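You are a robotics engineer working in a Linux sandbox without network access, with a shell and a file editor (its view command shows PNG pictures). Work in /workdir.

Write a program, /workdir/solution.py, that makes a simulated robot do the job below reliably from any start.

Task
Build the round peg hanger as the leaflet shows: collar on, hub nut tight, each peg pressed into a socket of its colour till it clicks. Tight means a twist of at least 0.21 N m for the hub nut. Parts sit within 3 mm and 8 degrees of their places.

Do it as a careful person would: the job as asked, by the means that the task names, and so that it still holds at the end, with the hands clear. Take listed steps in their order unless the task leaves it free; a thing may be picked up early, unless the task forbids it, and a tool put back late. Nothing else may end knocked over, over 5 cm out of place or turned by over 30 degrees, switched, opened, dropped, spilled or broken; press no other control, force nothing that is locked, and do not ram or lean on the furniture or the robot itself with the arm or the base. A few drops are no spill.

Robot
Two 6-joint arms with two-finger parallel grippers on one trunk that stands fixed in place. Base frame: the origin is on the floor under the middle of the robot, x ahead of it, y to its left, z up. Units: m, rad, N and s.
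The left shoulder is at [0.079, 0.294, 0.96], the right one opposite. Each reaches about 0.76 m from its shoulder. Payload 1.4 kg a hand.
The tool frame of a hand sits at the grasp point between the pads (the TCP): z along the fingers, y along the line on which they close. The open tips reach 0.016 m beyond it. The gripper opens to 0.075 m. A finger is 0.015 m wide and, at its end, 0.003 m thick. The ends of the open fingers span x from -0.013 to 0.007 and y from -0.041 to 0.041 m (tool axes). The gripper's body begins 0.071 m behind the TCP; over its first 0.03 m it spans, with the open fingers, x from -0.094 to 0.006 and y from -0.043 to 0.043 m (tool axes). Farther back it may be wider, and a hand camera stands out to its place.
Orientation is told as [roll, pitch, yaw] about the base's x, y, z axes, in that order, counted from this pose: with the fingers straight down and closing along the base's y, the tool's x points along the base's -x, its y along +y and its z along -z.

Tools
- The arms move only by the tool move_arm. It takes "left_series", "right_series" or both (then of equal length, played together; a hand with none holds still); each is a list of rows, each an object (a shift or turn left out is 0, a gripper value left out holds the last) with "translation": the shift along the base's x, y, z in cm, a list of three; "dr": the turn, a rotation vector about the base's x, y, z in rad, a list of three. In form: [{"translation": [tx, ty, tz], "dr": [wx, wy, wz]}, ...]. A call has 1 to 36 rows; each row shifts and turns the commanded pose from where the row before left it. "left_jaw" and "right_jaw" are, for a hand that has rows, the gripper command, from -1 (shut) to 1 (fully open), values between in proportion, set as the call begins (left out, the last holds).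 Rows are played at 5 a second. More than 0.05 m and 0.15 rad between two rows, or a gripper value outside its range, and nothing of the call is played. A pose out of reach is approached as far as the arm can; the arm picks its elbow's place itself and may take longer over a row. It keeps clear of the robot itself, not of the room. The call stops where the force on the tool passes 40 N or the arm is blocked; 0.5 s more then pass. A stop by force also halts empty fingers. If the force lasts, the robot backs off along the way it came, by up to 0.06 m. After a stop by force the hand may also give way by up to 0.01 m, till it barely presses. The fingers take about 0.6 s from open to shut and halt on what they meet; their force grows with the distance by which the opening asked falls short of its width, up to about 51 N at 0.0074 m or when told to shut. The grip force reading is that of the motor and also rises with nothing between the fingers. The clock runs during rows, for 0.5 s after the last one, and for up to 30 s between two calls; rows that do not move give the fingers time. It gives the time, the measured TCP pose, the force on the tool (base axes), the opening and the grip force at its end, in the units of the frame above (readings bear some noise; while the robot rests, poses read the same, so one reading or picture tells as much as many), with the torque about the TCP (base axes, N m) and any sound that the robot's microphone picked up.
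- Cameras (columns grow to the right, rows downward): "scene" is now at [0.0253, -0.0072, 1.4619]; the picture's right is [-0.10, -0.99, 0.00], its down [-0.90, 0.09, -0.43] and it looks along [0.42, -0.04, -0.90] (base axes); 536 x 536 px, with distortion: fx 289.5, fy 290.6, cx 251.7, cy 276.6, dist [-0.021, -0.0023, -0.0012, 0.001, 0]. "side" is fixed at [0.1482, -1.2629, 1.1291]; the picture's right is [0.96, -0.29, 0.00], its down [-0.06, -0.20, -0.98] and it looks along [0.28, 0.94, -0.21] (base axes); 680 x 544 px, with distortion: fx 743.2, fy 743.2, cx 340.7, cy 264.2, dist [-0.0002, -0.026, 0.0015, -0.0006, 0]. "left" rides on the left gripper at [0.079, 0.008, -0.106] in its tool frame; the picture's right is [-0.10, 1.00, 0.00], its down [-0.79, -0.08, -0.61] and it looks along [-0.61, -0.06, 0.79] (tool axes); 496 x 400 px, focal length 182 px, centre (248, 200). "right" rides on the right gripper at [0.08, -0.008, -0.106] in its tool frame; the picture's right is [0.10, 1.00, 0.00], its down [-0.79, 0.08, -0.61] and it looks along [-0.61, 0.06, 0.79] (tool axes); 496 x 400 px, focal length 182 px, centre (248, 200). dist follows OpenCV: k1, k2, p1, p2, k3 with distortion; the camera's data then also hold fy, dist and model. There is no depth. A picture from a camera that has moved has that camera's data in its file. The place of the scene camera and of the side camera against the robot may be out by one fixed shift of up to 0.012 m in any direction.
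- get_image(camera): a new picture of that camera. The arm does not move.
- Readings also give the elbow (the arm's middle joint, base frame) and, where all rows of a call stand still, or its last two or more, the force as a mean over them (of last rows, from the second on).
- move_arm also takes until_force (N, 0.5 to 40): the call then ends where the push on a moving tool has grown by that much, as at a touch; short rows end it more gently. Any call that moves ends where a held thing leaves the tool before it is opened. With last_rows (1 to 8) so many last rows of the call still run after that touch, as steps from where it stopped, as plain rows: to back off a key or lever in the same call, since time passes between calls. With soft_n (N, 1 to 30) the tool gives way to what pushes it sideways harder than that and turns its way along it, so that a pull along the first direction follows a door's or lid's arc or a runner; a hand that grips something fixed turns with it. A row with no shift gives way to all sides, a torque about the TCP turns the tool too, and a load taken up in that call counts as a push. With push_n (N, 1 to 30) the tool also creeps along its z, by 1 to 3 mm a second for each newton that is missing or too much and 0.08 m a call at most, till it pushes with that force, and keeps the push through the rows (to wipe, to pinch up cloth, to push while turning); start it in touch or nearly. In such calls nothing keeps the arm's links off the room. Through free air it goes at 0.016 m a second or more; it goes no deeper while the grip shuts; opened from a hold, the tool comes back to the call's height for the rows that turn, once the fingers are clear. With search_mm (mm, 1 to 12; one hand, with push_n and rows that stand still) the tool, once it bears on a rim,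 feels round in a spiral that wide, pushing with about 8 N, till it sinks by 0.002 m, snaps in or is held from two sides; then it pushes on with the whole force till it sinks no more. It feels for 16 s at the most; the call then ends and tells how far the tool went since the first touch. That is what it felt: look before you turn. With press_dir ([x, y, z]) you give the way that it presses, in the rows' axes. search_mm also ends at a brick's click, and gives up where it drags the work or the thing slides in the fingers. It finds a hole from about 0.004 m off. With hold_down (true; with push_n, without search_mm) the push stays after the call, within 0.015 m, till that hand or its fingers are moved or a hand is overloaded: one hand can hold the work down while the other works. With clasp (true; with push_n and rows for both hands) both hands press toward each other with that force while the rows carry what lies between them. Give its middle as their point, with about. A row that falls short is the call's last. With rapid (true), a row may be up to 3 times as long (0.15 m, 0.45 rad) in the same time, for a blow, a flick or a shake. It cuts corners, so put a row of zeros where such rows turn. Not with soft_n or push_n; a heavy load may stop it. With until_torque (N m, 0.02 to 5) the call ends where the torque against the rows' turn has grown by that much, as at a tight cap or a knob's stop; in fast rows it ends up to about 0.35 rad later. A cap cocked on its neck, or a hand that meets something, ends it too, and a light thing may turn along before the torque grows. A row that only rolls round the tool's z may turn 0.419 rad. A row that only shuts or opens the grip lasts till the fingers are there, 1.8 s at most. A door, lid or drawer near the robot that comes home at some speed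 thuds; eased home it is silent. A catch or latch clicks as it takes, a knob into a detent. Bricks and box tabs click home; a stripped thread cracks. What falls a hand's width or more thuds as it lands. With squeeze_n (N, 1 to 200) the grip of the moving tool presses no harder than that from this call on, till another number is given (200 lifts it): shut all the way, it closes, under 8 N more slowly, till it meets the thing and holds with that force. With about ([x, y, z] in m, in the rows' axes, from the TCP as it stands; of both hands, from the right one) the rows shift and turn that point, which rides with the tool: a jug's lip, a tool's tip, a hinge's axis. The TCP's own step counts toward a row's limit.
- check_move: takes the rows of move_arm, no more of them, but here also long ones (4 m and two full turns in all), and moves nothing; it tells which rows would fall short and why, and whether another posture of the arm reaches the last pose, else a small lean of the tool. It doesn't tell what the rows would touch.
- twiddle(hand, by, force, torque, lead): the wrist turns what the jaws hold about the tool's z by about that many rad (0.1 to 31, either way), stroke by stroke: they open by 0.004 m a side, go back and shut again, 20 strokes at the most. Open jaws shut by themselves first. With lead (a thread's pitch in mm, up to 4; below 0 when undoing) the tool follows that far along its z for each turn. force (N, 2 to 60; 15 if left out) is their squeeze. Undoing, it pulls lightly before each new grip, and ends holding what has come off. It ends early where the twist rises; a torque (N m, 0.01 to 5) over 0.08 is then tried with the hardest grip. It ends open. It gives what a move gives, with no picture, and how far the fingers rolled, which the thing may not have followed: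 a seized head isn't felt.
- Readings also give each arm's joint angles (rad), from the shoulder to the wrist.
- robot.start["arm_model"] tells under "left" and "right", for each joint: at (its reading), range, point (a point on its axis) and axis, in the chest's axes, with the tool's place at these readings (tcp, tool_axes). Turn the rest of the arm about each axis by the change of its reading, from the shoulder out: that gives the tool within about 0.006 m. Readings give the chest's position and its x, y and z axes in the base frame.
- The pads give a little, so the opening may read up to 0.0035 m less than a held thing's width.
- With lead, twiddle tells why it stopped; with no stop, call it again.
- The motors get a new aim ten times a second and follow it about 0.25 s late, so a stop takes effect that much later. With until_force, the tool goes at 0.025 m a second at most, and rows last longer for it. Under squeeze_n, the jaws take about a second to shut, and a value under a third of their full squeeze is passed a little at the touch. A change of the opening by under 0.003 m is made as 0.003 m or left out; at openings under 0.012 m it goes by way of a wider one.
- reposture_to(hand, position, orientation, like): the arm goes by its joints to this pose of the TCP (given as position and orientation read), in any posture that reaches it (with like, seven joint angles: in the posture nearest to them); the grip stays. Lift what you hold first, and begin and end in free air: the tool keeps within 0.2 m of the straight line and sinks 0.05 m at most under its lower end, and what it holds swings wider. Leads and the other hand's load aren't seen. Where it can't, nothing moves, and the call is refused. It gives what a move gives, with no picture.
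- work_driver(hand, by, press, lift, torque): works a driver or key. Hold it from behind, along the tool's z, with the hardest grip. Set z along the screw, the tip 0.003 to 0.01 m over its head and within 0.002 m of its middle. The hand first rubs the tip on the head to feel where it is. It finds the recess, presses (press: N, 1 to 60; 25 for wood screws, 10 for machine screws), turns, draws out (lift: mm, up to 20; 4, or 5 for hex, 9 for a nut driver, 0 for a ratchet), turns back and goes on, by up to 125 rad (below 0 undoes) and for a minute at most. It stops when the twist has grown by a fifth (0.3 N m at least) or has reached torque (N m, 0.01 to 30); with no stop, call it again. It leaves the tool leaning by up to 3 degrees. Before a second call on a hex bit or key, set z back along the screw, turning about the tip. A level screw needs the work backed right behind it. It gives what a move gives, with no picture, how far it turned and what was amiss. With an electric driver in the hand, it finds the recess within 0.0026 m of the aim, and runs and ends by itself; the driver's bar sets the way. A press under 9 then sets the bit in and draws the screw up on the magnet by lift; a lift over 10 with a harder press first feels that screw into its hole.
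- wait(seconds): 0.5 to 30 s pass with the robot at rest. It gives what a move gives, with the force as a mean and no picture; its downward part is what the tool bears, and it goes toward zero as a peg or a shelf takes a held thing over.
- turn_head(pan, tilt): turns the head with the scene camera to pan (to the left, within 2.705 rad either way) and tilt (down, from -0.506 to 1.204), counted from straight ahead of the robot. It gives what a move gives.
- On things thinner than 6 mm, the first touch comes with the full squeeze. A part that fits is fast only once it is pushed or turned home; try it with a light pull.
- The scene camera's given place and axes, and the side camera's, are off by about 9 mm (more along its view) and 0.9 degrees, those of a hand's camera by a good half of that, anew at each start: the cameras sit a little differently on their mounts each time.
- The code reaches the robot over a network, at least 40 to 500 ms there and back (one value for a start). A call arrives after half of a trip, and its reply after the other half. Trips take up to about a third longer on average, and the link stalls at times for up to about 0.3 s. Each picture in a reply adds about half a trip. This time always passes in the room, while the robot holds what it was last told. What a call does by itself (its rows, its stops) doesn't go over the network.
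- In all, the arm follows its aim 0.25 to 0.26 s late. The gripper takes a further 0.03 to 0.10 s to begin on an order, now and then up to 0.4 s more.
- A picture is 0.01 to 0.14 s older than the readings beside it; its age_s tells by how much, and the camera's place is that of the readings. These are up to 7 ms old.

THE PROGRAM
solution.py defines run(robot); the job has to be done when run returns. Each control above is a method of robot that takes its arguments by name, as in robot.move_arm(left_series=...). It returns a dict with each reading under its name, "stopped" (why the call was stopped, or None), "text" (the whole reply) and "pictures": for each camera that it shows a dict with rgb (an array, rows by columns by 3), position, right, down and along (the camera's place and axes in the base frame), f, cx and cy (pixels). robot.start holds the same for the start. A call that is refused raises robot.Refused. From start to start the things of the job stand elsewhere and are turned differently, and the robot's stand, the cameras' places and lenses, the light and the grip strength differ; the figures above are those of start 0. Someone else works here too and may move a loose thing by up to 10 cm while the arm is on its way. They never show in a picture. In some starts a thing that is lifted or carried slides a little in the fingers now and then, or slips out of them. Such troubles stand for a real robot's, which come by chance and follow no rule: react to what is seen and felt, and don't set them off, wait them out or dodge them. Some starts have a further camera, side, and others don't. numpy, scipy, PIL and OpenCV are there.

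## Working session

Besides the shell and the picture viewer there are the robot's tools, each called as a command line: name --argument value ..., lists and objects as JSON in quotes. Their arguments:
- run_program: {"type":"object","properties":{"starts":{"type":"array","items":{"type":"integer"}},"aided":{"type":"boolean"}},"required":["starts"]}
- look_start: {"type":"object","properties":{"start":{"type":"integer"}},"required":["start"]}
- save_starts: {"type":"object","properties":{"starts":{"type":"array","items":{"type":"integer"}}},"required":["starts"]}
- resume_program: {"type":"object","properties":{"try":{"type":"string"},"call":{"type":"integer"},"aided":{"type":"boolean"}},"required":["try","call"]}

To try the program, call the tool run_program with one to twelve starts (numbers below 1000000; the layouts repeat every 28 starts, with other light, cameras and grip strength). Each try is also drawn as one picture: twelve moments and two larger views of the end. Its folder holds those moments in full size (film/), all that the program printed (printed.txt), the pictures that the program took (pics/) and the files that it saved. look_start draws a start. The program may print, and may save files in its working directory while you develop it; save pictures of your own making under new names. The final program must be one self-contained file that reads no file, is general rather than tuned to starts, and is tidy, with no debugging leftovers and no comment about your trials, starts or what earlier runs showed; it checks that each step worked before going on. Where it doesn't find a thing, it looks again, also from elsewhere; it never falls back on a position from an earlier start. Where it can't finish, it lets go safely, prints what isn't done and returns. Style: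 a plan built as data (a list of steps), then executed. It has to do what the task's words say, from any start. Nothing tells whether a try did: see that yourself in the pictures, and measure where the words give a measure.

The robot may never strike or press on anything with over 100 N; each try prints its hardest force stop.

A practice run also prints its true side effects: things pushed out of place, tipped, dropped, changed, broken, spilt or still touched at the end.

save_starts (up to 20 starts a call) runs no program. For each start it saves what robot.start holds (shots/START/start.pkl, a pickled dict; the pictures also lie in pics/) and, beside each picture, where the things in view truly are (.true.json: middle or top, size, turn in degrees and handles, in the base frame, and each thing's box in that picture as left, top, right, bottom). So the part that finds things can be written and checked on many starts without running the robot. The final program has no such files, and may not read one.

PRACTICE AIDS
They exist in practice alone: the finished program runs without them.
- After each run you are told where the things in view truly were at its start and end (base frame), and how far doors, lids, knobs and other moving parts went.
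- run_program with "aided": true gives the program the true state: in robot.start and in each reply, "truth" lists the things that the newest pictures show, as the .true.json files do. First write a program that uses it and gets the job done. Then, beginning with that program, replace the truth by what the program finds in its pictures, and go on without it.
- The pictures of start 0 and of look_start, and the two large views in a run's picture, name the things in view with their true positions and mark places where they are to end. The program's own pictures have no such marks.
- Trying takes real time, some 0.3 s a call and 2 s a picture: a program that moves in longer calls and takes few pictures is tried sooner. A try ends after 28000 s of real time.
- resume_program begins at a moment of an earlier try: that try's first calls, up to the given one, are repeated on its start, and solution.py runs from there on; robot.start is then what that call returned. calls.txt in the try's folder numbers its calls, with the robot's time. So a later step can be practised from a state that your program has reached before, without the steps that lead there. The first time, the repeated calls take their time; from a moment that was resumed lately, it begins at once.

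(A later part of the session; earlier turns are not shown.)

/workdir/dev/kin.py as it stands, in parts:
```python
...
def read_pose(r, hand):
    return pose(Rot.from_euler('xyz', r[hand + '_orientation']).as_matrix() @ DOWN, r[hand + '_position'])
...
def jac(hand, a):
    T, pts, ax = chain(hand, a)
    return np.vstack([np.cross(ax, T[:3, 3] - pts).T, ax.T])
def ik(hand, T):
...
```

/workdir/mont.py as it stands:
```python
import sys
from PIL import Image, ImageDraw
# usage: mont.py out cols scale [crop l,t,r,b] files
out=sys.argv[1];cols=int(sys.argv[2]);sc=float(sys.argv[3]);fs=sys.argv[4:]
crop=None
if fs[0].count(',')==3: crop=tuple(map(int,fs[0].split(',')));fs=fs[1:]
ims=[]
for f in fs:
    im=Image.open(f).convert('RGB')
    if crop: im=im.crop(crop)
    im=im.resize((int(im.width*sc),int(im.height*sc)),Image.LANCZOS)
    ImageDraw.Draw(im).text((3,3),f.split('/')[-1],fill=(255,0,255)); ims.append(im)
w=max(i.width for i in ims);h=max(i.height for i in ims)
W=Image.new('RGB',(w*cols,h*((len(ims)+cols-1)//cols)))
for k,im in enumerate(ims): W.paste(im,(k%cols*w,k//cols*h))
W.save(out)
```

```bash
cd /workdir && cat dev/vis.py dev/model.py dev/t2.py
```

```text
import cv2
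MATERIALS = ['unknown', 'mat', 'wood', 'teal', 'red', 'yellow', 'blue', 'white', 'hole', 'steel', 'orange', 'black', 'hand']
MAT = {name: i for i, name in enumerate(MATERIALS)}
# Look of each material against the mat: red-green, yellow-blue and brightness.
LOOK = np.array([[0, 0, 0], [0, 0, 0], [.11, .18, .04], [-.27, -.05, 0], [.38, .20, -.03], [.06, .28, .08],
                 [-.11, -.27, -.03], [0, .01, .12], [0, 0, -.14], [0, 0, .06], [.28, .28, .04], [0, 0, -.22], [0, 0, -.16]])
NEAR = 0.012


class View:
    """An undistorted picture with its pinhole data and colour features."""

    def __init__(self, picture):
        rgb = np.ascontiguousarray(picture['rgb'])
        self.f = float(picture['f'])
        self.centre = np.array([picture['cx'], picture['cy']]) - 0.5
        if 'dist' in picture:
            K = np.array([[self.f, 0, self.centre[0]], [0, picture['fy'], self.centre[1]], [0, 0, 1]])
            new = K.copy(); new[1, 1] = self.f
            rgb = cv2.undistort(rgb, K, np.array(picture['dist'], float), None, new)
        self.rgb = cv2.GaussianBlur(rgb.astype(np.float32), (0, 0), 0.6)
        self.h, self.w = rgb.shape[:2]
        axes = np.array([picture['right'], picture['down'], picture['along']]).T
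        self.told = pose(Rot.from_matrix(axes).as_matrix(), picture['position'])
        self.balance(None)

    def balance(self, mask):
        grey = np.array([120.0, 120.0, 122.0])
        if mask is not None and mask.sum() > 300:
            px = self.rgb[mask]
            px = px[px.max(1) < 245]
            if len(px) > 200:
                total = px.sum(1, keepdims=True) + 1
                grey = np.median(px / total, axis=0) * np.median(total)
        c = (self.rgb + 4) / (grey + 4).astype(np.float32)
        total = c.sum(2)
        self.look = np.dstack([(c[..., 0] - c[..., 1]) / (total + 0.15), (c[..., 0] + c[..., 1] - 2 * c[..., 2]) / (2 * total + 0.3),
                               0.2 * np.log(total / 3)])

    def pixels(self, P):
        return P[..., :2] / P[..., 2:] * self.f + self.centre

    def rays(self, uv):
        uv = np.asarray(uv, float)
        return np.concatenate([(uv - self.centre) / self.f, np.ones(uv.shape[:-1] + (1,))], -1)


def outline(view, P):
    """Corners (camera frame) and pixels of a convex solid's silhouette."""
    ahead = P[:, 2] > NEAR
    if not ahead.all():
        if not ahead.any():
            return None
        a, b = P[ahead][:, None], P[~ahead][None]
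        P = np.vstack([P[ahead], (a + (b - a) * (NEAR - a[..., 2:]) / (b[..., 2:] - a[..., 2:])).reshape(-1, 3)])
    uv = view.pixels(P)
    lo, hi = uv.min(0), uv.max(0)
    if hi[0] < -40 or hi[1] < -40 or lo[0] > view.w + 40 or lo[1] > view.h + 40:
        return None
    hull = cv2.convexHull(uv.astype(np.float32), returnPoints=False)[:, 0]
    return P[hull], uv[hull]


def render(view, things):
    """Paints things (solids, pose in the camera frame) in order; gives material and solid images and outlines."""
    solid = np.zeros((2 * view.h, 2 * view.w), np.int32)
    outlines = [(0, -1, None, None)]
    for k, (solids, T) in enumerate(things):
        for material, points in solids:
            shape = outline(view, apply(T, points))
            if shape is not None and len(shape[0]) > 2:
                cv2.fillConvexPoly(solid, np.round((shape[1] * 2 + 0.5) * 8).astype(np.int32), len(outlines), shift=3)
                outlines.append((MAT[material], k, *shape))
    return solid, outlines


def material_image(solid, outlines):
    return np.array([o[0] for o in outlines], np.uint8)[solid[::2, ::2]]


def edge_samples(view, things, wanted, spacing=3.0):
    """Visible points on the wanted things' outlines: place, image normal, inner and outer material."""
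    solid, outlines = render(view, things)
    material = np.array([o[0] for o in outlines]); owner = np.array([o[1] for o in outlines])
    chosen = [i for i, o in enumerate(outlines) if o[1] in wanted]
    if not chosen:
        return np.zeros((0, 3)), np.zeros((0, 2)), np.zeros(0, int), np.zeros(0, int)
    A = np.vstack([outlines[i][2] for i in chosen]); B = np.vstack([np.roll(outlines[i][2], -1, 0) for i in chosen])
    index = np.concatenate([np.full(len(outlines[i][2]), i) for i in chosen])
    a, b = view.pixels(A), view.pixels(B)
    length = np.linalg.norm(b - a, axis=1) + 1e-9
    ends = np.cumsum(length)
    at = np.arange(spacing / 2, ends[-1], spacing)
    e = np.searchsorted(ends, at)
    t = (1 - (ends[e] - at) / length[e])[:, None]
    uv = a[e] + (b - a)[e] * t
    P = view.rays(uv) / ((1 - t) / A[e, 2:] + t / B[e, 2:])
    n = (b - a)[e][:, ::-1] * [1, -1] / length[e, None]
    keep = ((uv > 4) & (uv < [view.w - 5, view.h - 5])).all(1)
    P, uv, n, index = P[keep], uv[keep], n[keep], index[e][keep]

    def at_offset(d):
        x = np.round((uv + d * n) * 2 + 0.5).astype(int)
        return solid[x[:, 1], x[:, 0]]
    inner, outer, beyond = at_offset(-0.8), at_offset(1.0), at_offset(2.2)
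    keep = ((inner == index) & (outer < index) & (material[outer] != material[index]) & (material[beyond] == material[outer])
            & (material[at_offset(-1.8)] == material[index]) & (material[index] > 0)
            & ((material[outer] > 0) | (material[index] != MAT['wood'])))
    return P[keep], n[keep], material[index][keep], material[outer][keep]


def profiles(image, uv, n, t):
    xy = (uv[:, None] + n[:, None] * t[None, :, None]).astype(np.float32)
    return cv2.remap(image, xy[..., 0], xy[..., 1], cv2.INTER_LINEAR, borderMode=cv2.BORDER_REPLICATE)


def find_edges(view, uv, n, inner, outer, reach):
    """Offset of the picture's edge along each normal, and how clear that edge is (0 to 1)."""
    t = np.arange(-reach - 3, reach + 3.01, 0.5)
    look = profiles(view.look, uv, n, t)
    step = look[:, :-6] - look[:, 6:]
    expected = LOOK[inner] - LOOK[outer]
    size = np.linalg.norm(expected, axis=1, keepdims=True) + 1e-6
    score = np.einsum('ntc,nc->nt', step, expected / size) / np.maximum(size, 0.1)
    anything = (outer == 0) | np.isin(inner, [MAT['white'], MAT['steel'], MAT['hand']])
    score[anything] = np.linalg.norm(step[anything], axis=2) / 0.12
    t3 = t[3:-3]
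    near = np.tanh(1.5 * score) * np.exp(-0.5 * (t3 / (1.3 * reach)) ** 2) + 0.05 * np.minimum(score, 3)
    best = np.argmax(np.where(np.abs(t3) <= reach, near, -9), 1)
    rows = np.arange(len(uv))
    clear = np.clip((score[rows, best] - 0.15) / 0.45, 0, 1)
    fine = np.arange(-2.5, 2.51, 0.5)
    rgb = profiles(view.rgb, uv + n * t3[best, None], n, fine)
    across = rgb[:, 1] - rgb[:, -2]
    slope = np.einsum('ntc,nc->nt', rgb[:, :-2] - rgb[:, 2:], across)
    peak = 1 + np.argmax(slope[:, 1:-1], 1)
    l, c, r = (slope[rows, peak + k] for k in (-1, 0, 1))
    shift = np.clip(0.5 * (r - l) / np.maximum(2 * c - l - r, 1e-6), -1, 1)
    return t3[best] + fine[peak + 1] + 0.5 * shift, clear


def twist(x):
    return pose(rotmat(x[3:]), x[:3])


def untwist(T):
    return np.r_[T[:3, 3], rotvec(T[:3, :3])]


def edge_jacobian(view, P, n, T):
    """Change of the edges' offsets when the thing at T (camera frame) moves by a twist in its own frame."""
    g = np.column_stack([n, -(n * P[:, :2]).sum(1) / P[:, 2]]) * view.f / P[:, 2:]
    g = g @ T[:3, :3]
    return np.hstack([g, np.cross(apply(inv(T), P), g)])


def fit_pose(view, scene, T, sigma, reaches=(6, 4, 2.5, 2), prior=None, spacing=3.0):
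    """Fits a thing's pose T (camera frame) to the picture. scene(T) gives the things to paint and which of them move."""
    prior = T if prior is None else prior
    stiff = np.diag(1 / np.asarray(sigma, float) ** 2) if np.ndim(sigma) == 1 else np.linalg.inv(sigma)
    support, info, count = 0.0, np.zeros((6, 6)), 0
    for reach in reaches:
        P, n, inner, outer = edge_samples(view, *scene(T), spacing)
        if len(P) < 8:
            return T, 0.0, np.zeros((6, 6)), 0
        offset, clear = find_edges(view, view.pixels(P), n, inner, outer, reach)
        J = edge_jacobian(view, P, n, T)
        off = untwist(inv(prior) @ T)
        x = np.zeros(6)
        for scale in np.geomspace(reach, max(0.2 * reach, 0.5), 8):
            w = clear / (1 + ((offset - J @ x) / scale) ** 2) ** 2
            info = J.T @ (J * w[:, None])
            x = np.linalg.solve(info + stiff, J.T @ (w * offset) - stiff @ off)
        T = T @ twist(x)
        support, count = float(np.mean((clear > 0.3) & (np.abs(offset - J @ x) < 0.9))), len(P)
    return T, support, info, count


def colour_maps(look):
    """How much each pixel looks teal, red, yellow or wooden, and blue."""
    hue = np.arctan2(look[..., 1], look[..., 0]); strength = np.clip((np.hypot(look[..., 0], look[..., 1]) - 0.04) / 0.08, 0, 1)
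    maps = []
    for name, width in (('teal', 0.5), ('red', 0.25), ('yellow', 0.2), ('wood', 0.25), ('blue', 0.4)):
        d = (hue - np.arctan2(LOOK[MAT[name], 1], LOOK[MAT[name], 0]) + np.pi) % (2 * np.pi) - np.pi
        maps.append(strength * np.exp(-0.5 * (d / width) ** 2) * (0.5 if name == 'wood' else 1))
    return np.dstack(maps).astype(np.float32)


def coarse_turn(view, things, span, rolls):
    """The turn of the camera that best lays the model's colours over the picture's."""
    materials = material_image(*render(view, things))
    view.balance(materials == MAT['mat'])
    known = (materials > 0) & (materials != MAT['hand'])
    model = colour_maps(LOOK[materials])
    model = (model - model[known].mean(0) if known.any() else model) * known[..., None]
    seen = colour_maps(view.look) * (materials != MAT['hand'])[..., None]
    half = lambda image: cv2.GaussianBlur(cv2.resize(image.astype(np.float32), None, fx=0.5, fy=0.5, interpolation=cv2.INTER_AREA), (0, 0), 0.8)
    model, seen = half(model), half(seen)
    v, u = np.nonzero(np.abs(model).max(2) > 0.25)
    if len(u) < 20:
        return np.eye(3)
    pick = np.linspace(0, len(u) - 1, min(len(u), 900)).astype(int)
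    u, v = u[pick], v[pick]
    rays, weight = view.rays(np.column_stack([u, v]) * 2 + 0.5), model[v, u]
    best = np.zeros(3)
    step = 3.0 / view.f
    for turns, spins in ((np.arange(-span, span + step / 2, step), rolls), (np.arange(-2, 3) * step / 2, np.arange(-2, 3) * 0.012)):
        tries = best + grid(turns, turns, spins)
        scores = []
        for chunk in np.array_split(tries, 1 + len(tries) // 400):
            x = np.round(view.pixels(rays @ rotmat(chunk).transpose(0, 2, 1)) / 2 - 0.25).astype(int)
            inside = (x >= 0).all(2) & (x[..., 0] < seen.shape[1]) & (x[..., 1] < seen.shape[0])
            x[~inside] = 0
            scores.append((np.einsum('gpc,pc->gp', seen[x[..., 1], x[..., 0]], weight) * inside).sum(1))
        best = tries[np.argmax(np.concatenate(scores))]
    return rotmat(best)


def coarse_shift(view, things, wanted, T, shifts):
    """The shift (in the thing's frame) that lays its outline on the clearest edges."""
    P, n, inner, outer = edge_samples(view, things, wanted, 3.0)
    if len(P) < 8:
        return np.zeros(3)
    uv = view.pixels(P + (shifts @ T[:3, :3].T)[:, None]).astype(np.float32)
    n = n.astype(np.float32)
    side = [cv2.remap(view.look, uv[..., 0] + s * n[:, 0], uv[..., 1] + s * n[:, 1], cv2.INTER_LINEAR) for s in (-1.2, 1.2)]
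    return shifts[np.argmax(np.tanh(np.linalg.norm(side[0] - side[1], axis=2) / 0.12).mean(1))]


def grid(*axes):
    return np.stack(np.meshgrid(*axes, indexing='ij'), -1).reshape(-1, len(axes))
def disc(radius, z0, z1, x=0.0, y=0.0, sides=16):
    a = np.arange(sides) * 2 * np.pi / sides
    return np.array([[x + radius * np.cos(t), y + radius * np.sin(t), z] for z in (z0, z1) for t in a])


def box(x0, x1, y0, y1, z0, z1):
    return grid([x0, x1], [y0, y1], [z0, z1]).astype(float)


def shifted(p):
    return pose(np.eye(3), p)


# The work frame lies on the mat under the hub; x points away from the robot.
TABLE_Z, RACK_Z, HUB_Z, SOCKET_Z, STUD_Z = -0.008, 0.012, 0.012, 0.0155, 0.0435
MAT_HALF = (0.149, 0.379)
SOCKETS = ([(('red', 'yellow', 'blue')[i % 3], rz(np.radians(30 * i)) @ [0.128, 0, 0] + [0, 0, SOCKET_Z]) for i in range(12)]
           + [('white', rz(np.radians(30 + 60 * i)) @ [0.068, 0, 0] + [0, 0, SOCKET_Z]) for i in range(6)])
RACK_ROWS = (-0.075, 0.005, 0.085)
RACK_HOLES = [np.array([x, s * y, RACK_Z]) for s in (1, -1) for x in RACK_ROWS for y in (0.222, 0.277, 0.332)]
STEM = 0.010


def fixture_solids():
    x, y = MAT_HALF
    solids = [('wood', box(-x - 0.025, x + 0.03, -y - 0.05, y + 0.03, TABLE_Z, TABLE_Z)), ('mat', box(-x, x, -y, y, 0, 0))]
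    solids += [('wood', box(row - 0.0118, row + 0.0118, s * 0.2003, s * 0.3537, 0, RACK_Z)) for s in (1, -1) for row in RACK_ROWS]
    a = np.linspace(0, 2 * np.pi, 37)
    solids += [('teal', np.array([[r * np.cos(t), r * np.sin(t), z] for t in a[i:i + 2] for r in (0.1246, 0.132) for z in (0, 0.0102)]))
               for i in range(36)]
    solids += [('teal', box(0, 0.128, -0.0031, 0.0031, 0, 0.010) @ rz(np.radians(30 + 60 * i)).T) for i in range(6)]
    solids += [('teal', disc(0.0177, 0, HUB_Z, sides=24))]
    solids += [('teal', disc(0.0089, 0, 0.0145, *p[:2])) for _, p in SOCKETS]
    solids += [(colour, disc(0.0092, 0.0148, SOCKET_Z, *p[:2])) for colour, p in SOCKETS]
    solids += [('hole', disc(0.0032, SOCKET_Z, SOCKET_Z, *p[:2], sides=10)) for _, p in SOCKETS]
    return solids


def peg_solids(colour, stem=True):
    """A peg about the seat of its flange; its legs spread along y."""
    k = 1.25 if colour == 'white' else 1.0

    def slab(points):
        return np.array([[x * k, y * k, z * k] for x in (-0.0058, 0.0058) for y, z in points])
    solids = [disc(0.0028, -STEM, 0, sides=10)] if stem else []
    solids += [disc(0.0062, 0, 0.002, sides=12), disc(0.002, 0, 0.035 * k, sides=6)]
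    solids += [slab([(s * 0.0066, 0.033), (s * 0.0098, 0.0045), (s * 0.008, 0.0045), (0, 0.036)]) for s in (1, -1)]
    solids += [slab([(s * y, z) for s in (1, -1) for y, z in ((0.0036, 0.060), (0.0066, 0.0445), (0.0066, 0.033))])]
    return [(colour, points) for points in solids]


FIXTURE = fixture_solids()
STUD = [('teal', disc(0.004, HUB_Z, 0.026, sides=12)), ('steel', disc(0.004, 0.026, STUD_Z, sides=12))]
# Sections of a finger: z, front x, back x, thickness.
FINGER = np.array([[15.5, 5.5, 3.5, 0.2], [12, 7, -3.7, 1.4], [2, 7, -12.8, 3.4], [-12, 7, -22.2, 5.6], [-26, 7, -30.1, 11.1],
                   [-40, 7, -41, 17.1], [-54, 7, -55, 22.8]]) / 1000
HAND_BODY = [('unknown', box(-0.094, 0.009, -0.08, 0.08, -0.1, -0.050))]


def finger_solids(width):
    solids = []
    for s in (1, -1):
        cuts = [np.array([[x, s * (width / 2 + y), z] for x, y in ((front, thick), (front, -0.001), (back, -0.001))])
                for z, front, back, thick in FINGER]
        solids += [('hand', np.vstack(cuts[i:i + 2])) for i in range(len(cuts) - 1)]
    return solids


def fit_mount(view, width, mount):
    """The tool's pose in the hand camera's frame, from the fingers' outline."""
    fingers = finger_solids(width)

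    def scene(T):
        return [(fingers, T), (HAND_BODY, T)], [0]
    steps = np.arange(-0.0135, 0.014, 0.0015)
    start = mount @ shifted(coarse_shift(view, *scene(mount), mount, grid(steps, steps, steps)))
    return fit_pose(view, scene, start, [0.004] * 3 + [0.002] * 3, (3, 2.5, 2, 2), prior=mount, spacing=2.0)[:2]
import pickle,glob,time,sys,json
from PIL import Image
np.set_printoptions(precision=1,suppress=True,linewidth=200)
def draw(view,things,wanted,sc=2):
    im=cv2.resize(view.rgb,None,fx=sc,fy=sc,interpolation=cv2.INTER_CUBIC).clip(0,255).astype(np.uint8)
    P,n,a,b=edge_samples(view,things,wanted,2.0)
    for u,v in (view.pixels(P)+0.5)*sc-0.5: im[int(round(v)),int(round(u))]=(255,0,255)
    return im
COL=dict(zip(range(18),[dict(r='red',b='blue',w='white',y='yellow')[c] for c in 'rrrbrbwwwyyybbywww']))
PS={c:peg_solids(c,False) for c in set(COL.values())}
def scene_of(H=None,w=0.075):
    def scene(T):
        c=inv(T)[:3,3]; ups=[(STUD,np.zeros(3))]+[(PS[COL[i]],RACK_HOLES[i]) for i in COL]
        th=[(FIXTURE,T)]+[(S,T@shifted(o)) for S,o in sorted(ups,key=lambda q:-np.linalg.norm(q[1][:2]-c[:2]))]
        n=len(th)
        if H is not None: th+=[(finger_solids(w),H),(HAND_BODY,H)]
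        return th,range(n)
    return scene
def analyse(path,c):
    L=pickle.load(open(path,'rb')); H={}; out=[]; cmd=None
    for e in L:
        if e[0]=='move': cmd=e[3]; continue
        if e[2] not in SIDE: continue
        h=e[2]; r=e[4]; v=View(e[3]); w=r[h+'_width']
        if h not in H: H[h],s=fit_mount(v,w,inv(v.told)@read_pose(r,h)); print('mount',s,(inv(H[h])[:3,3])*1000)
        W=shifted(c); T=H[h]@inv(read_pose(r,h))@W; sc=scene_of(H[h],w)
        T1=pose(coarse_turn(v,sc(T)[0],0.12,[-0.05,0,0.05]),[0,0,0])@T
        T2,sup,info,n=fit_pose(v,sc,T1,[1]*6,(8,6,4,2.5,2,2))
        E=W@inv(T2)@H[h]; T0=read_pose(r,h); am=ik(h,T0); at=ik(h,E)
        out.append((e[1],h,cmd,T0,E,sup,r))
        print(e[1],round(sup,2),'m-c',(am-ik(h,cmd))*1000,'t-m',(at-am)*1000,'xyz',(E[:3,3]-T0[:3,3])*1000)
    return out
if __name__=='__main__':
    pickle.dump(analyse(sys.argv[1],eval(sys.argv[2])),open(sys.argv[1]+'.an','wb'))
```

View /workdir/start0/pics/000_scene.png

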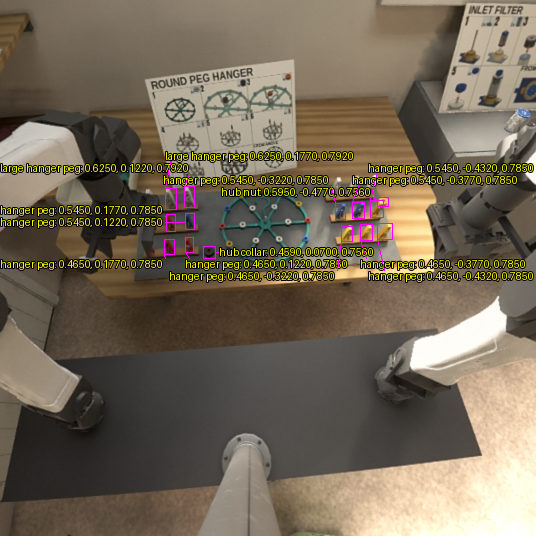

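View /workdir/start0/pics/000_side.png

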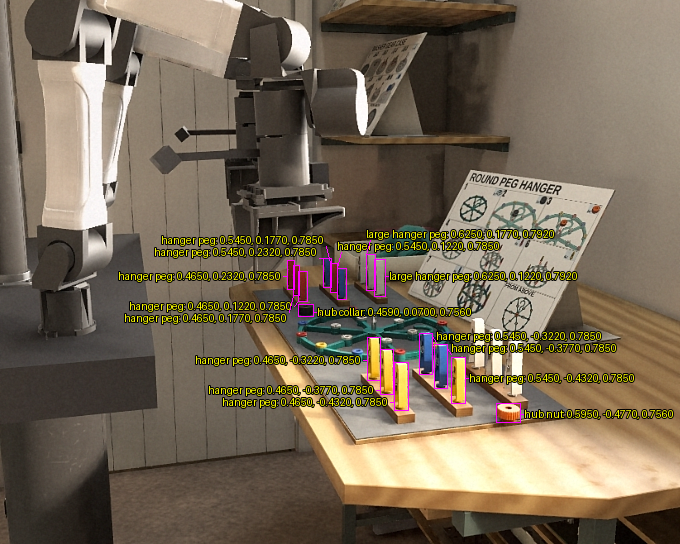

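```bash
cd /workdir && cat dev/e4.py && cat dev/centres.json && ls runs/007_start35 runs/007_start35/pics | head -70 && cat runs/007_start35/calls.txt | head -8 && ls v | head -80
```

```text
def run(robot):
    x=X(robot); c=np.array([0.39,0.0,0]); d=np.radians; h='right'
    x.go('left',tool([0.25,0.35,0.95]))
    T=tool(c+[0.03,-0.03,0.86],0,d(20)); x.go(h,T); a=ik(h,T); x.pic(h,'start')
    for j in range(6):
        for dd in (0.07,0.03,0.0,-0.03,-0.07,-0.03,0.0,0.03):
            b=a.copy(); b[j]+=dd
            x.play(h,[fk(h,b)]*3,'joint'); x.pic(h,f'j{j}')
    for p,yaw,tilt in (([0,0,0.88],0,0),([0,0,0.88],90,0),([0,0,0.88],-60,0),([0.05,0.05,0.86],0,30),([0.05,0.05,0.86],90,30),([0.1,0.1,0.86],45,50),([-0.1,0.1,0.86],90,50),([-0.05,-0.2,0.9],0,0),([-0.05,-0.2,0.9],90,20),([0.1,-0.25,0.92],0,20),([0,-0.1,0.9],0,-15)):
        T=tool(c+p,d(yaw),d(tilt)); b=ik(h,T)
        if b is None or (b<LOW).any() or (b>HIGH).any(): print('skip',p); continue
        x.go(h,T); x.pic(h,'pose')
    # press on the mat with shut fingers
    x.go(h,tool(c+[0.0,-0.165,0.86],d(20),d(15)),jaw=-1); x.pic(h,'press')
    for z in (0.80,0.775,0.765,0.755,0.745,0.735,0.725,0.745,0.765,0.80):
        r=x.go(h,tool(c+[0.0,-0.165,z],d(20),d(15)),step=0.01); x.pic(h,'press'); print(z,r['right_position'],r['right_wrist_force'])
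        if r['stopped']: break
    x.save()
{"0": [0.545, -0.09999999999999999, 0.0], "1": [0.395, -0.09999999999999999, 0.0], "2": [0.495, 0.0, 0.0], "3": [0.395, 0.0, 0.0], "4": [0.545, 0.0, 0.0], "5": [0.395, -0.15, 0.0], "6": [0.495, 0.0, 0.0], "7": [0.395, 0.0, 0.0], "8": [0.395, -0.05000000000000002, 0.0], "9": [0.495, 0.0, 0.0], "10": [0.395, 0.0, 0.0], "11": [0.495, 0.0, 0.0], "12": [0.445, -0.09999999999999999, 0.0], "13": [0.445, -0.15, 0.0], "14": [0.34500000000000003, -0.05000000000000002, 0.0], "15": [0.495, -0.09999999999999999, 0.0], "16": [0.395, -0.09999999999999999, 0.0], "17": [0.495, -0.09999999999999999, 0.0], "18": [0.395, -0.09999999999999999, 0.0], "19": [0.445, 0.0, 0.0], "20": [0.495, 0.05000000000000002, 0.0], "21": [0.34500000000000003, -0.15, 0.0], "22": [0.395, -0.05000000000000002, 0.0], "23": [0.545, -0.09999999999999999, 0.0], "24": [0.495, 0.0, 0.0], "25": [0.395, -0.15, 0.0], "26": [0.495, -0.05000000000000002, 0.0], "27": [0.395, -0.09999999999999999, 0.0]}runs/007_start35:
calls.txt
film
film.png
log.pkl
log.pkl.an
pics
printed.txt
solution.py

runs/007_start35/pics:
000_left.json
000_left.png
000_right.json
000_right.png
000_scene.json
000_scene.png
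000_side.json
000_side.png
004_right.json
004_right.png
006_right.json
006_right.png
008_right.json
008_right.png
010_right.json
010_right.png
013_right.json
013_right.png
015_right.json
015_right.png
017_right.json
017_right.png
020_right.json
020_right.png
022_right.json
022_right.png
024_right.json
024_right.png
026_right.json
026_right.png
029_right.json
029_right.png
031_right.json
031_right.png
033_right.json
033_right.png
036_right.json
036_right.png
038_right.json
038_right.png
040_right.json
040_right.png
043_right.json
043_right.png
045_right.json
045_right.png
047_right.json
047_right.png
049_right.json
049_right.png
052_right.json
052_right.png
054_right.json
054_right.png
056_right.json
056_right.png
059_right.json
059_right.png
061_right.json
1 1.6 s move_arm
2 5.4 s move_arm
3 5.6 s get_image
4 7.1 s move_arm
5 7.3 s get_image
6 8.7 s move_arm
7 9.0 s get_image
8 10.4 s move_arm
a.png
all0.png
all12.png
all24.png
b.png
```

```bash
cd /workdir && python3 mont.py v/a.png 2 1.6 runs/007_start35/pics/004_right.png $(ls runs/007_start35/pics/*_right.png | tail -8 | head -1) $(ls runs/007_start35/pics/*_right.png | tail -14 | head -1) $(ls runs/007_start35/pics/*_right.png | tail -17 | head -1); ls pics | head; ls runs/006_start42/pics/*.png | wc -l; cat shots/0/pics/000_scene.true.json | head -c 1500
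```

```text
28
{"time_s": 0.0, "things": [{"name": "hub collar", "centre": [0.459, 0.07, 0.756], "size": [0.03, 0.03, 0.016], "yaw": 108.0, "tilt": 0, "foot_top_z": [0.748, 0.764], "box": [203, 246, 215, 258]}, {"name": "hub nut", "centre": [0.595, -0.477, 0.756], "size": [0.028, 0.028, 0.016], "yaw": 36.0, "tilt": 0, "foot_top_z": [0.748, 0.764], "box": [377, 197, 388, 206]}, {"name": "hanger peg", "centre": [0.465, 0.122, 0.785], "size": [0.02, 0.013, 0.07], "yaw": -90.0, "tilt": 0, "foot_top_z": [0.75, 0.82], "box": [185, 237, 193, 252]}, {"name": "hanger peg", "centre": [0.465, -0.377, 0.785], "size": [0.02, 0.013, 0.07], "yaw": -90.0, "tilt": 0, "foot_top_z": [0.75, 0.82], "box": [360, 224, 372, 240]}, {"name": "hanger peg", "centre": [0.545, 0.232, 0.785], "size": [0.02, 0.013, 0.07], "yaw": -90.0, "tilt": 0, "foot_top_z": [0.75, 0.82]}, {"name": "hanger peg", "centre": [0.465, 0.177, 0.785], "size": [0.02, 0.013, 0.07], "yaw": -90.0, "tilt": 0, "foot_top_z": [0.75, 0.82], "box": [164, 239, 174, 254]}, {"name": "hanger peg", "centre": [0.465, -0.432, 0.785], "size": [0.02, 0.013, 0.07], "yaw": -90.0, "tilt": 0, "foot_top_z": [0.75, 0.82], "box": [377, 223, 392, 239]}, {"name": "hanger peg", "centre": [0.545, 0.122, 0.785], "size": [0.02, 0.013, 0.07], "yaw": -90.0, "tilt": 0, "foot_top_z": [0.75, 0.82], "box": [185, 213, 194, 229]}, {"name": "hanger peg", "centre": [0.465, 0.232, 0.785], "size": [0.02, 0.013, 0.07], "yaw": -90.0, "tilt": 0, "foot_top_z": [0.75, 0.82]}, {"name": "hange
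```

View /workdir/v/a.png

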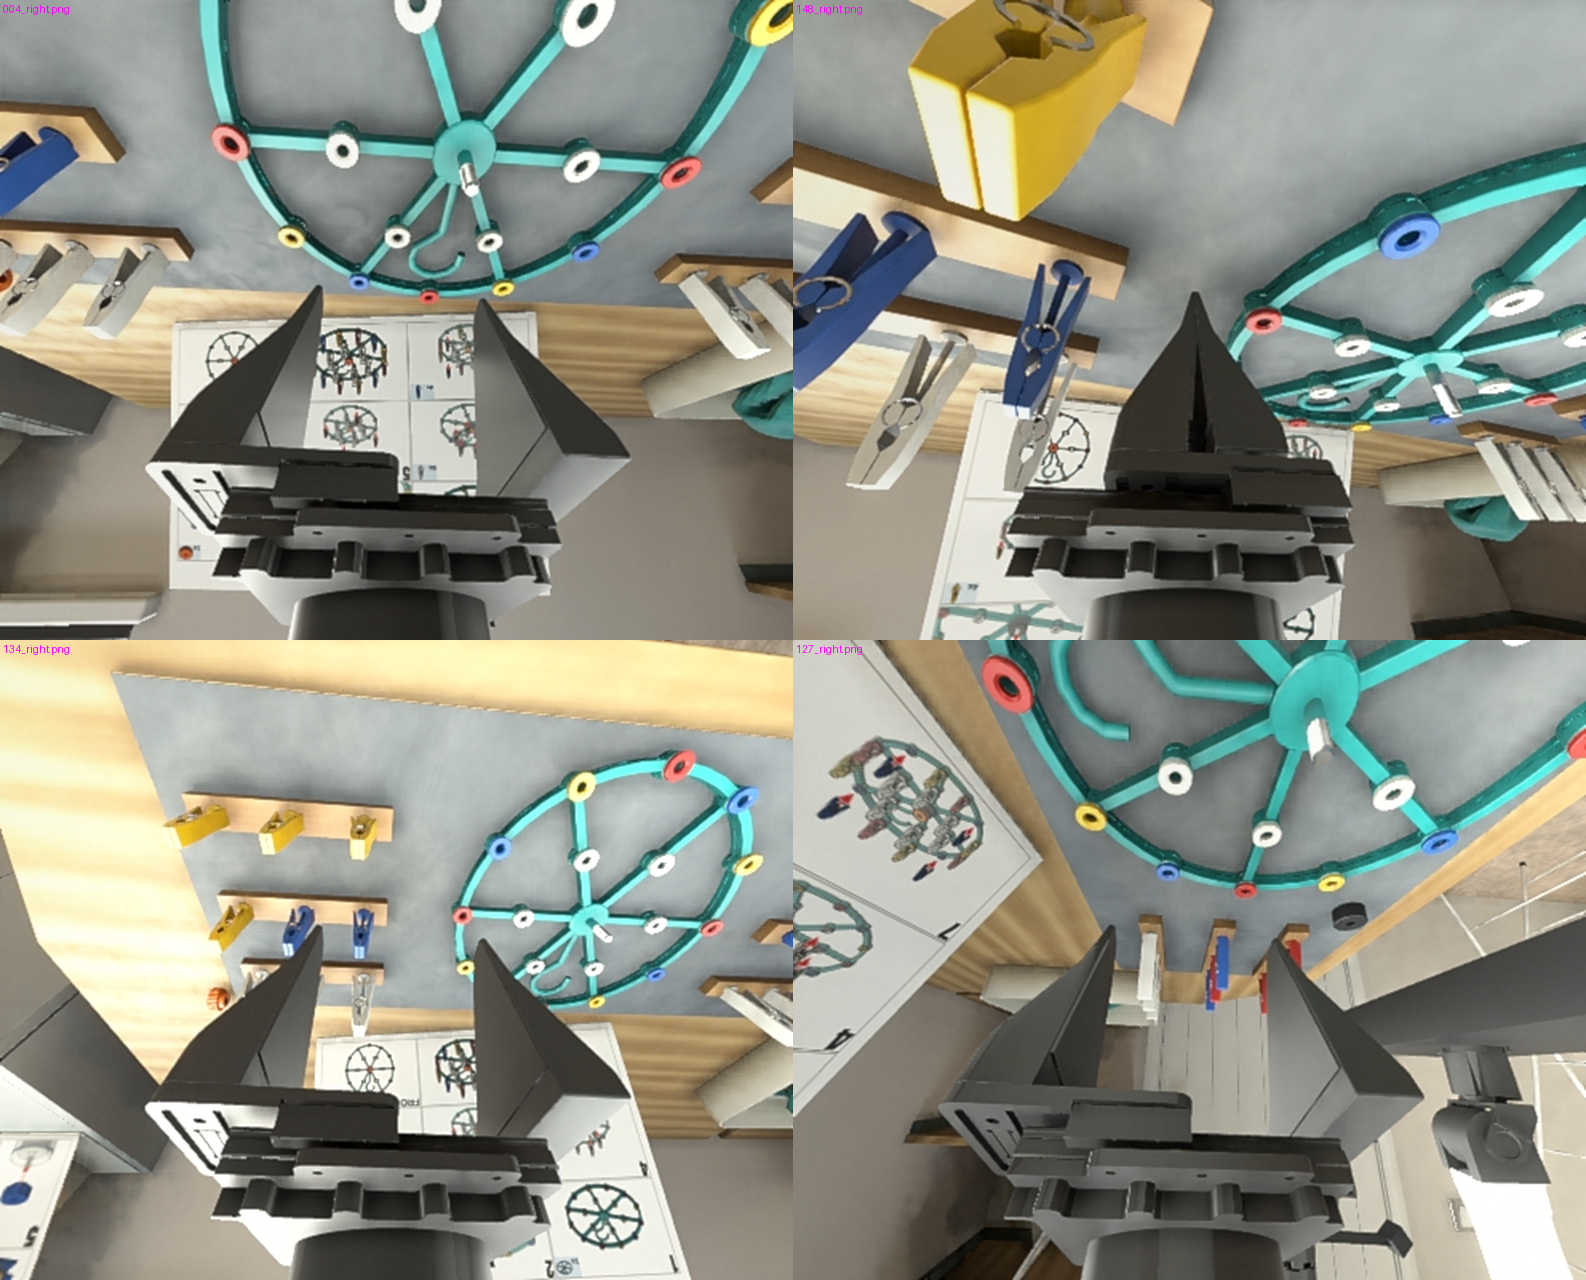

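```bash
cd /workdir && cat > /tmp/a.py <<'E'
import pickle
exec(open('dev/kin.py').read())
np.set_printoptions(precision=1,suppress=True,linewidth=200)
out=pickle.load(open('runs/007_start35/log.pkl.an','rb'))
prev=None
for tag,h,cmd,T0,E,sup,r in out:
    am=ik(h,T0); ac=ik(h,cmd); at=ik(h,E)
    if tag[0]=='j':
        j=int(tag[1]); print(tag,'dc %.0f'%((ac-prev)[j]*1000),'m-c',(am-ac)*1000)
    else: print(tag,'m-c',(am-ac)*1000,'dc',np.round((ac-(prev if prev is not None else ac))*1000))
    prev=ac
E
python3 /tmp/a.py; sed -n 1,3p runs/007_start35/calls.txt; python3 -c "
import pickle
L=pickle.load(open('/workdir/runs/007_start35/log.pkl','rb'))
r=[e for e in L if e[0]=='move'][5][4]
print({k:v for k,v in r.items() if k not in ('pictures','text')})"
```

```text
start m-c [ -2.9 -20.6  39.7 -14.4  10.8   4.6] dc [0. 0. 0. 0. 0. 0.]
j0 dc 70 m-c [ -1.5 -16.1  28.6 -14.6   2.9   1.9]
j0 dc -40 m-c [  6.6 -15.7  28.  -14.5   3.1  -0.1]
j0 dc -30 m-c [  6.8 -14.1  25.3 -12.6   1.9  -1.4]
j0 dc -30 m-c [  5.1 -14.   24.9 -14.1   1.   -0.4]
j0 dc -40 m-c [  4.6 -14.3  25.1 -14.7   1.9   0.3]
j0 dc 40 m-c [ -4.3 -13.9  20.3 -12.2   1.2  -0.4]
j0 dc 30 m-c [ -3.4 -15.4  12.4  -6.4   0.8  -0.4]
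j0 dc 30 m-c [ -3.4 -12.5   7.2  -0.6   1.3  -0.2]
j1 dc 70 m-c [  7.7 -18.1   5.9  -0.3  -0.7  -2.5]
j1 dc -40 m-c [ 4.2  0.2 14.  -9.8  1.5 -0.5]
j1 dc -30 m-c [ 4.6  7.6 14.3 -1.5  1.6 -0.1]
j1 dc -30 m-c [ 5.3 16.  12.2 -4.6  0.2 -1.8]
j1 dc -40 m-c [ 4.7 10.5 10.4 -4.1 -0.7 -2.6]
j1 dc 40 m-c [  6.3 -12.   10.5  -1.5  -0.2  -3.3]
j1 dc 30 m-c [  4.1 -15.6  11.1  -4.6   0.4  -1.9]
j1 dc 30 m-c [ 4.5 -9.1  8.2 -1.3 -1.3 -3.3]
j2 dc 70 m-c [ 4.4 16.2 -2.7 -4.3  0.7 -1.3]
j2 dc -40 m-c [ 4.9 13.3 18.  -2.5  0.9 -1. ]
j2 dc -30 m-c [ 3.2  8.7 10.9 -2.9  1.6 -1.8]
j2 dc -30 m-c [ 3.   9.8  6.   2.4  0.5 -2.1]
j2 dc -40 m-c [ 5.3  8.9 10.4  3.2  0.3 -2.7]
j2 dc 40 m-c [ 6.2  8.1 -5.6  0.9 -0.1 -3.7]
j2 dc 30 m-c [  6.9   9.1 -12.9   1.9  -0.6  -3.2]
j2 dc 30 m-c [ 5.8  5.7  0.1  3.5  1.9 -2.9]
j3 dc 70 m-c [ 4.6  4.5 14.2 -2.8  0.4 -2.6]
j3 dc -40 m-c [ 2.2  5.   7.8 11.9  1.6 -3.4]
j3 dc -30 m-c [ 3.   4.8  3.5 13.   0.5 -4.4]
j3 dc -30 m-c [ 2.7  5.7  2.3  6.4  0.4 -3.8]
j3 dc -40 m-c [ 0.1  5.3  2.3  7.6  1.6 -2.6]
j3 dc 40 m-c [ 2.2  5.1  2.6 -7.  -0.  -4.1]
j3 dc 30 m-c [ 0.2  5.2  1.  -6.9  1.  -1.9]
j3 dc 30 m-c [ 0.6  5.1  1.1 -5.   0.8 -2.1]
j4 dc 70 m-c [ 1.   4.5  1.2  9.7 -7.6  0. ]
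j4 dc -40 m-c [ 2.6  4.   1.4  9.3  2.8 -0.8]
j4 dc -30 m-c [ 2.   4.1  2.7  1.3  6.3 -0.7]
j4 dc -30 m-c [ 2.3  4.5  3.3  1.   6.8 -1.3]
j4 dc -40 m-c [ 3.8  3.   4.4  1.6  6.1 -1.9]
j4 dc 40 m-c [  4.8   3.8   3.9   0.6 -11.2  -2. ]
j4 dc 30 m-c [ 2.7  4.4  1.6  1.5 -6.5 -0.4]
j4 dc 30 m-c [ 3.5  3.9  2.6  1.8 -8.9 -1.3]
j5 dc 70 m-c [  2.5   3.6   2.6   1.8   3.5 -11.7]
j5 dc -40 m-c [1.8 4.6 0.4 3.1 3.9 9.1]
j5 dc -30 m-c [1.1 4.8 0.5 2.8 4.5 6.7]
j5 dc -30 m-c [1.5 4.  2.4 0.8 2.4 8.2]
j5 dc -40 m-c [ 0.6  4.1  1.3  2.2  4.4 12.3]
j5 dc 40 m-c [ 0.9  4.4  1.4  1.   2.7 -1.5]
j5 dc 30 m-c [ 1.2  3.8  1.5  1.9  2.5 -7.3]
j5 dc 30 m-c [ 0.9  4.1  1.   1.8  2.6 -5.9]
pose m-c [ -6.  -16.4  18.3  -7.7  -7.2   6. ] dc [  11.  274. -547.  552.  213.  -71.]
pose m-c [-3.6  8.9  2.7 -0.9 -3.3 -5.3] dc [ 130.  -16.   30.  -13.    0. 1441.]
pose m-c [ 3.6  8.6  5.  -3.2 -2.9  8.6] dc [ -167.  -187.   327.  -140.     0. -2451.]
pose m-c [-4.3 -8.6  2.7  0.3  8.2 -2.1] dc [ 168.  102.  -72. -409. -370.  951.]
pose m-c [  0.3 -19.2  28.6 -17.6  -2.3  -6.7] dc [-131.   23.  -43.   54.  770. 1559.]
pose m-c [-4.6 -2.6 -0.2  1.7  9.2 11. ] dc [  66.  -65.  314. -774. -367. -795.]
pose m-c [  2.8  17.8 -14.6  -9.3 -15.  -10.3] dc [ 176. -354.  560.  -92.  451.  429.]
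pose m-c [  4.4 -21.2  16.5  -2.7   7.2   4.6] dc [-619. -107. -232. 1097. -484. -756.]
pose m-c [  4.9   2.3  -4.1   1.1 -11.8  -6.5] dc [  -6. -203.  227. -129.  334. 1560.]
pose m-c [ -0.2 -18.2  17.3  -4.2  11.1  15.4] dc [ -173.   387.  -570.   -59.  -375. -1373.]
press m-c [ 0.2  6.8  4.3 -2.  -7.5 -3.3] dc [ 268. -143.  443. -215.   31.   75.]
press m-c [  1.  -17.9   7.   -1.   -6.8  -4.8] dc [   0.  119.  103. -222.    0.    0.]
press m-c [  0.4 -17.9   1.1   4.8  -6.7  -4.2] dc [  0.  62.  27. -90.   0.   0.]
press m-c [  0.7 -17.8  -1.2   7.   -6.7  -4.4] dc [  0.  27.   8. -35.   0.   0.]
press m-c [  1.2 -22.9  -5.8  18.8  -6.8  -5. ] dc [  0.  28.   7. -35.   0.   0.]
press m-c [  0.1 -50.7 -10.5  51.3  -6.8  -4.8] dc [  0.  29.   5. -34.   0.   0.]
press m-c [  1.2 -79.5 -12.9  82.6  -8.8  -5. ] dc [  0.  30.   4. -33.   0.   0.]
press m-c [   1.1 -108.4  -15.1  113.7   -9.    -5.8] dc [  0.  31.   2. -33.   0.   0.]
press m-c [  0.8 -50.8  -9.8  50.7  -6.4  -3.6] dc [  0. -60.  -6.  66.   0.   0.]
press m-c [ -0.1   1.5   3.8 -17.3  -6.3  -2.8] dc [  0. -57. -12.  68.   0.   0.]
press m-c [ 0.6  3.7 17.2 -8.8 -7.5 -3.7] dc [  0. -89. -36. 125.   0.   0.]
1 1.6 s move_arm
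2 5.4 s move_arm
3 5.6 s get_image
{'stopped': None, 't': 12.0, 'left_position': [0.2489, 0.3478, 0.9505], 'left_orientation': [-0.004, 0.012, 0.0], 'left_wrist_force': [3.1, -0.8, 1.3], 'left_mean force': [3.03, -0.47, 1.07], 'left_ft_torque': [-0.04, 0.03, 0.04], 'left_width': 0.0751, 'left_grip_force': 0.1, 'left_joint angles': [-0.204, -0.112, 0.0, 2.051, 1.215, 1.569, -0.202], 'left_elbow': [0.0511, 0.2981, 1.222], 'right_position': [0.4241, -0.0407, 0.8596], 'right_orientation': [0.003, -0.351, -0.026], 'right_wrist_force': [-3.0, -1.8, -0.1], 'right_mean force': [-2.0, -1.4, -0.61], 'right_ft_torque': [0.01, -0.09, -0.02], 'right_width': 0.0751, 'right_grip_force': 0.0, 'right_joint angles': [0.639, 0.614, 0.0, 1.492, 0.752, 1.78, 0.635], 'right_elbow': [0.1981, -0.197, 1.176], "right joints allow a turn about the tool's z of": [1.396, -2.793], 'chest position': [0.0001, -0.0, 0.9599], 'chest axes': [[1.0, 0.0, 0.0], [0.0, 1.0, 0.0], [0.0, 0.0, 1.0]], 'head pan, tilt': [0.063, 0.963]}
```

```bash
cd /workdir && cat > /tmp/a.py <<'E'
import pickle
exec(open('dev/kin.py').read())
np.set_printoptions(precision=2,suppress=True,linewidth=200)
L=pickle.load(open('runs/007_start35/log.pkl','rb'))
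X=[];Y=[]
for e in L:
    if e[0]!='move' or e[2]!='right': continue
    h=e[2]; r=e[4]; am=ik(h,read_pose(r,h)); ac=ik(h,e[3])
    tau=-jac(h,am).T@np.r_[r[h+'_mean force'],r[h+'_ft_torque']]
    X.append(ac-am); Y.append(tau)
    if e[1] in('press','pose','j1'): print(e[1],((ac-am)*1000).round(0),tau,r[h+'_mean force'],r[h+'_ft_torque'])
X=np.array(X);Y=np.array(Y)
for j in range(6):
    A=np.c_[X[:,j],np.ones(len(X))]; k=np.linalg.lstsq(A,Y[:,j],rcond=None)[0]; print(j,k,np.std(A@k-Y[:,j]),np.std(Y[:,j]))
E
python3 /tmp/a.py
```

```text
0 [12.38  0.02] 0.20584175322744488 0.2091762278475921
1 [54.17 -0.23] 0.9643896022121928 1.4709021966120492
2 [87.23  0.41] 0.9602525958000947 1.3428774677075985
3 [ 5.18 -0.14] 0.9332025600347732 0.9389584950559662
4 [10.04 -0.01] 0.08037215508583626 0.09684864968019764
5 [ 3.52 -0.02] 0.11805412024785315 0.11925181210649811
```

```bash
cd /workdir && sed -i "s/if e\[1\] in('press','pose','j1'): print/if len(X)>49 or 9<len(X)<18: print/" /tmp/a.py && python3 /tmp/a.py
```

```text
joint [-8. 18. -6.  0.  1.  2.] [-0.09 -0.22 -1.09 -0.89 -0.06 -0.1 ] [-3.12, -2.18, 0.54] [0.04, 0.0, 0.02]
joint [ -4.  -0. -14.  10.  -2.   1.] [-0.37 -0.17  1.4   1.37 -0.17  0.16] [4.35, 4.25, -1.94] [-0.01, 0.06, 0.03]
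joint [ -5.  -8. -14.   1.  -2.   0.] [-0.07 -1.13 -1.1  -0.44 -0.07 -0.01] [-1.36, -0.78, -2.28] [0.02, 0.01, -0.02]
joint [ -5. -16. -12.   5.  -0.   2.] [-0.02 -0.7  -0.06  0.32 -0.04  0.07] [1.14, 0.98, -2.03] [0.03, -0.01, -0.02]
joint [ -5. -10. -10.   4.   1.   3.] [-0.04 -0.4  -0.11  0.13 -0.04  0.03] [0.43, 0.44, -1.12] [0.03, -0.02, 0.0]
joint [ -6.  12. -10.   1.   0.   3.] [ 0.19 -0.42 -1.65 -1.34  0.03 -0.21] [-4.03, -3.75, 0.15] [0.02, 0.04, 0.06]
joint [ -4.  16. -11.   5.  -0.   2.] [-0.1   0.15 -0.75 -0.83 -0.05 -0.1 ] [-2.75, -1.82, 1.25] [-0.03, 0.07, 0.01]
joint [-4.  9. -8.  1.  1.  3.] [-0.24 -0.5  -1.74 -1.35 -0.08 -0.1 ] [-4.92, -2.96, 0.23] [0.0, -0.04, -0.03]
 [  6.  16. -18.   8.   7.  -6.] [ 0.03 -1.25 -2.22 -1.81  0.22 -0.3 ] [-5.62, -5.33, -1.53] [-0.05, -0.04, 0.07]
 [ 4. -9. -3.  1.  3.  5.] [-0.14  1.24  2.74  2.4   0.13 -0.27] [7.39, 7.24, 0.98] [-0.07, 0.0, -0.05]
 [-4. -9. -5.  3.  3. -9.] [0.23 0.98 2.67 2.1  0.01 0.33] [7.06, 5.58, 0.66] [-0.1, 0.0, 0.06]
 [ 4.  9. -3. -0. -8.  2.] [-0.04  0.96  1.14  0.65 -0.04  0.12] [1.76, 1.79, 1.5] [0.03, 0.07, -0.03]
 [ -0.  19. -29.  18.   2.   7.] [-0.65 -1.24 -2.42 -1.78 -0.09  0.33] [-6.59, -4.03, -1.15] [-0.02, -0.12, -0.12]
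 [  5.   3.   0.  -2.  -9. -11.] [ 0.51  0.59  0.86  0.45  0.12 -0.1 ] [2.24, 0.73, 0.82] [-0.07, 0.05, 0.07]
 [ -3. -18.  15.   9.  15.  10.] [ 0.71  0.04  1.6   1.    0.42 -0.14] [4.07, 4.27, -1.36] [0.05, 0.0, -0.06]
 [ -4.  21. -17.   3.  -7.  -5.] [-0.14 -0.58 -1.82 -1.15 -0.05 -0.08] [-5.05, -1.4, -1.23] [0.05, -0.05, 0.02]
 [-5. -2.  4. -1. 12.  6.] [-0.    0.28  1.25  0.88  0.01 -0.11] [3.48, 1.38, 0.34] [-0.06, 0.02, -0.04]
 [  0.  18. -17.   4. -11. -15.] [-0.27 -1.12 -2.61 -1.83 -0.12 -0.07] [-7.39, -0.41, -2.16] [0.02, -0.04, 0.07]
 [-0. -7. -4.  2.  7.  3.] [0.18 0.51 1.94 1.32 0.13 0.01] [5.49, 1.76, -0.03] [-0.08, 0.05, -0.03]
 [-1. 18. -7.  1.  7.  5.] [ 0.19  0.8   0.63  0.06  0.13 -0.04] [0.62, -0.31, 2.47] [-0.08, 0.08, 0.0]
 [-0. 18. -1. -5.  7.  4.] [0.1  0.95 0.88 0.25 0.06 0.03] [1.02, 0.22, 2.41] [-0.04, 0.04, -0.04]
 [-1. 18.  1. -7.  7.  4.] [ 0.13  0.91  0.73  0.17  0.08 -0.01] [0.71, -0.06, 2.47] [-0.04, 0.03, -0.01]
 [ -1.  23.   6. -19.   7.   5.] [ 0.18  1.92  0.67 -0.27  0.07  0.01] [-1.17, -0.94, 6.71] [-0.01, 0.07, -0.03]
 [ -0.  51.  10. -51.   7.   5.] [ 0.13  3.79  1.51 -0.4   0.04  0.01] [-1.92, -1.09, 12.9] [-0.03, 0.15, -0.03]
 [ -1.  79.  13. -83.   9.   5.] [ 0.1   5.46  1.64 -0.93 -0.01  0.  ] [-4.54, -2.13, 19.46] [0.02, 0.16, -0.01]
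 [  -1.  108.   15. -114.    9.    6.] [ 0.09  7.53  1.76 -1.54  0.04  0.01] [-8.06, -3.44, 27.37] [0.02, 0.02, -0.04]
 [ -1.  51.  10. -51.   6.   4.] [ 0.06  3.72  1.39 -0.36  0.06  0.02] [-2.43, -1.05, 12.47] [-0.02, -0.02, -0.04]
 [ 0. -2. -4. 17.  6.  3.] [ 0.03 -0.07  0.89  0.72  0.01  0.04] [2.76, 1.14, -2.05] [0.01, -0.04, -0.04]
 [ -1.  -4. -17.   9.   7.   4.] [ 0.15 -1.04 -1.09 -0.34  0.09 -0.  ] [-1.25, -0.9, -2.58] [0.0, -0.07, -0.02]
0 [12.38  0.02] 0.20584175322744488 0.2091762278475921
1 [54.17 -0.23] 0.9643896022121928 1.4709021966120492
2 [87.23  0.41] 0.9602525958000947 1.3428774677075985
3 [ 5.18 -0.14] 0.9332025600347732 0.9389584950559662
4 [10.04 -0.01] 0.08037215508583626 0.09684864968019764
5 [ 3.52 -0.02] 0.11805412024785315 0.11925181210649811
```

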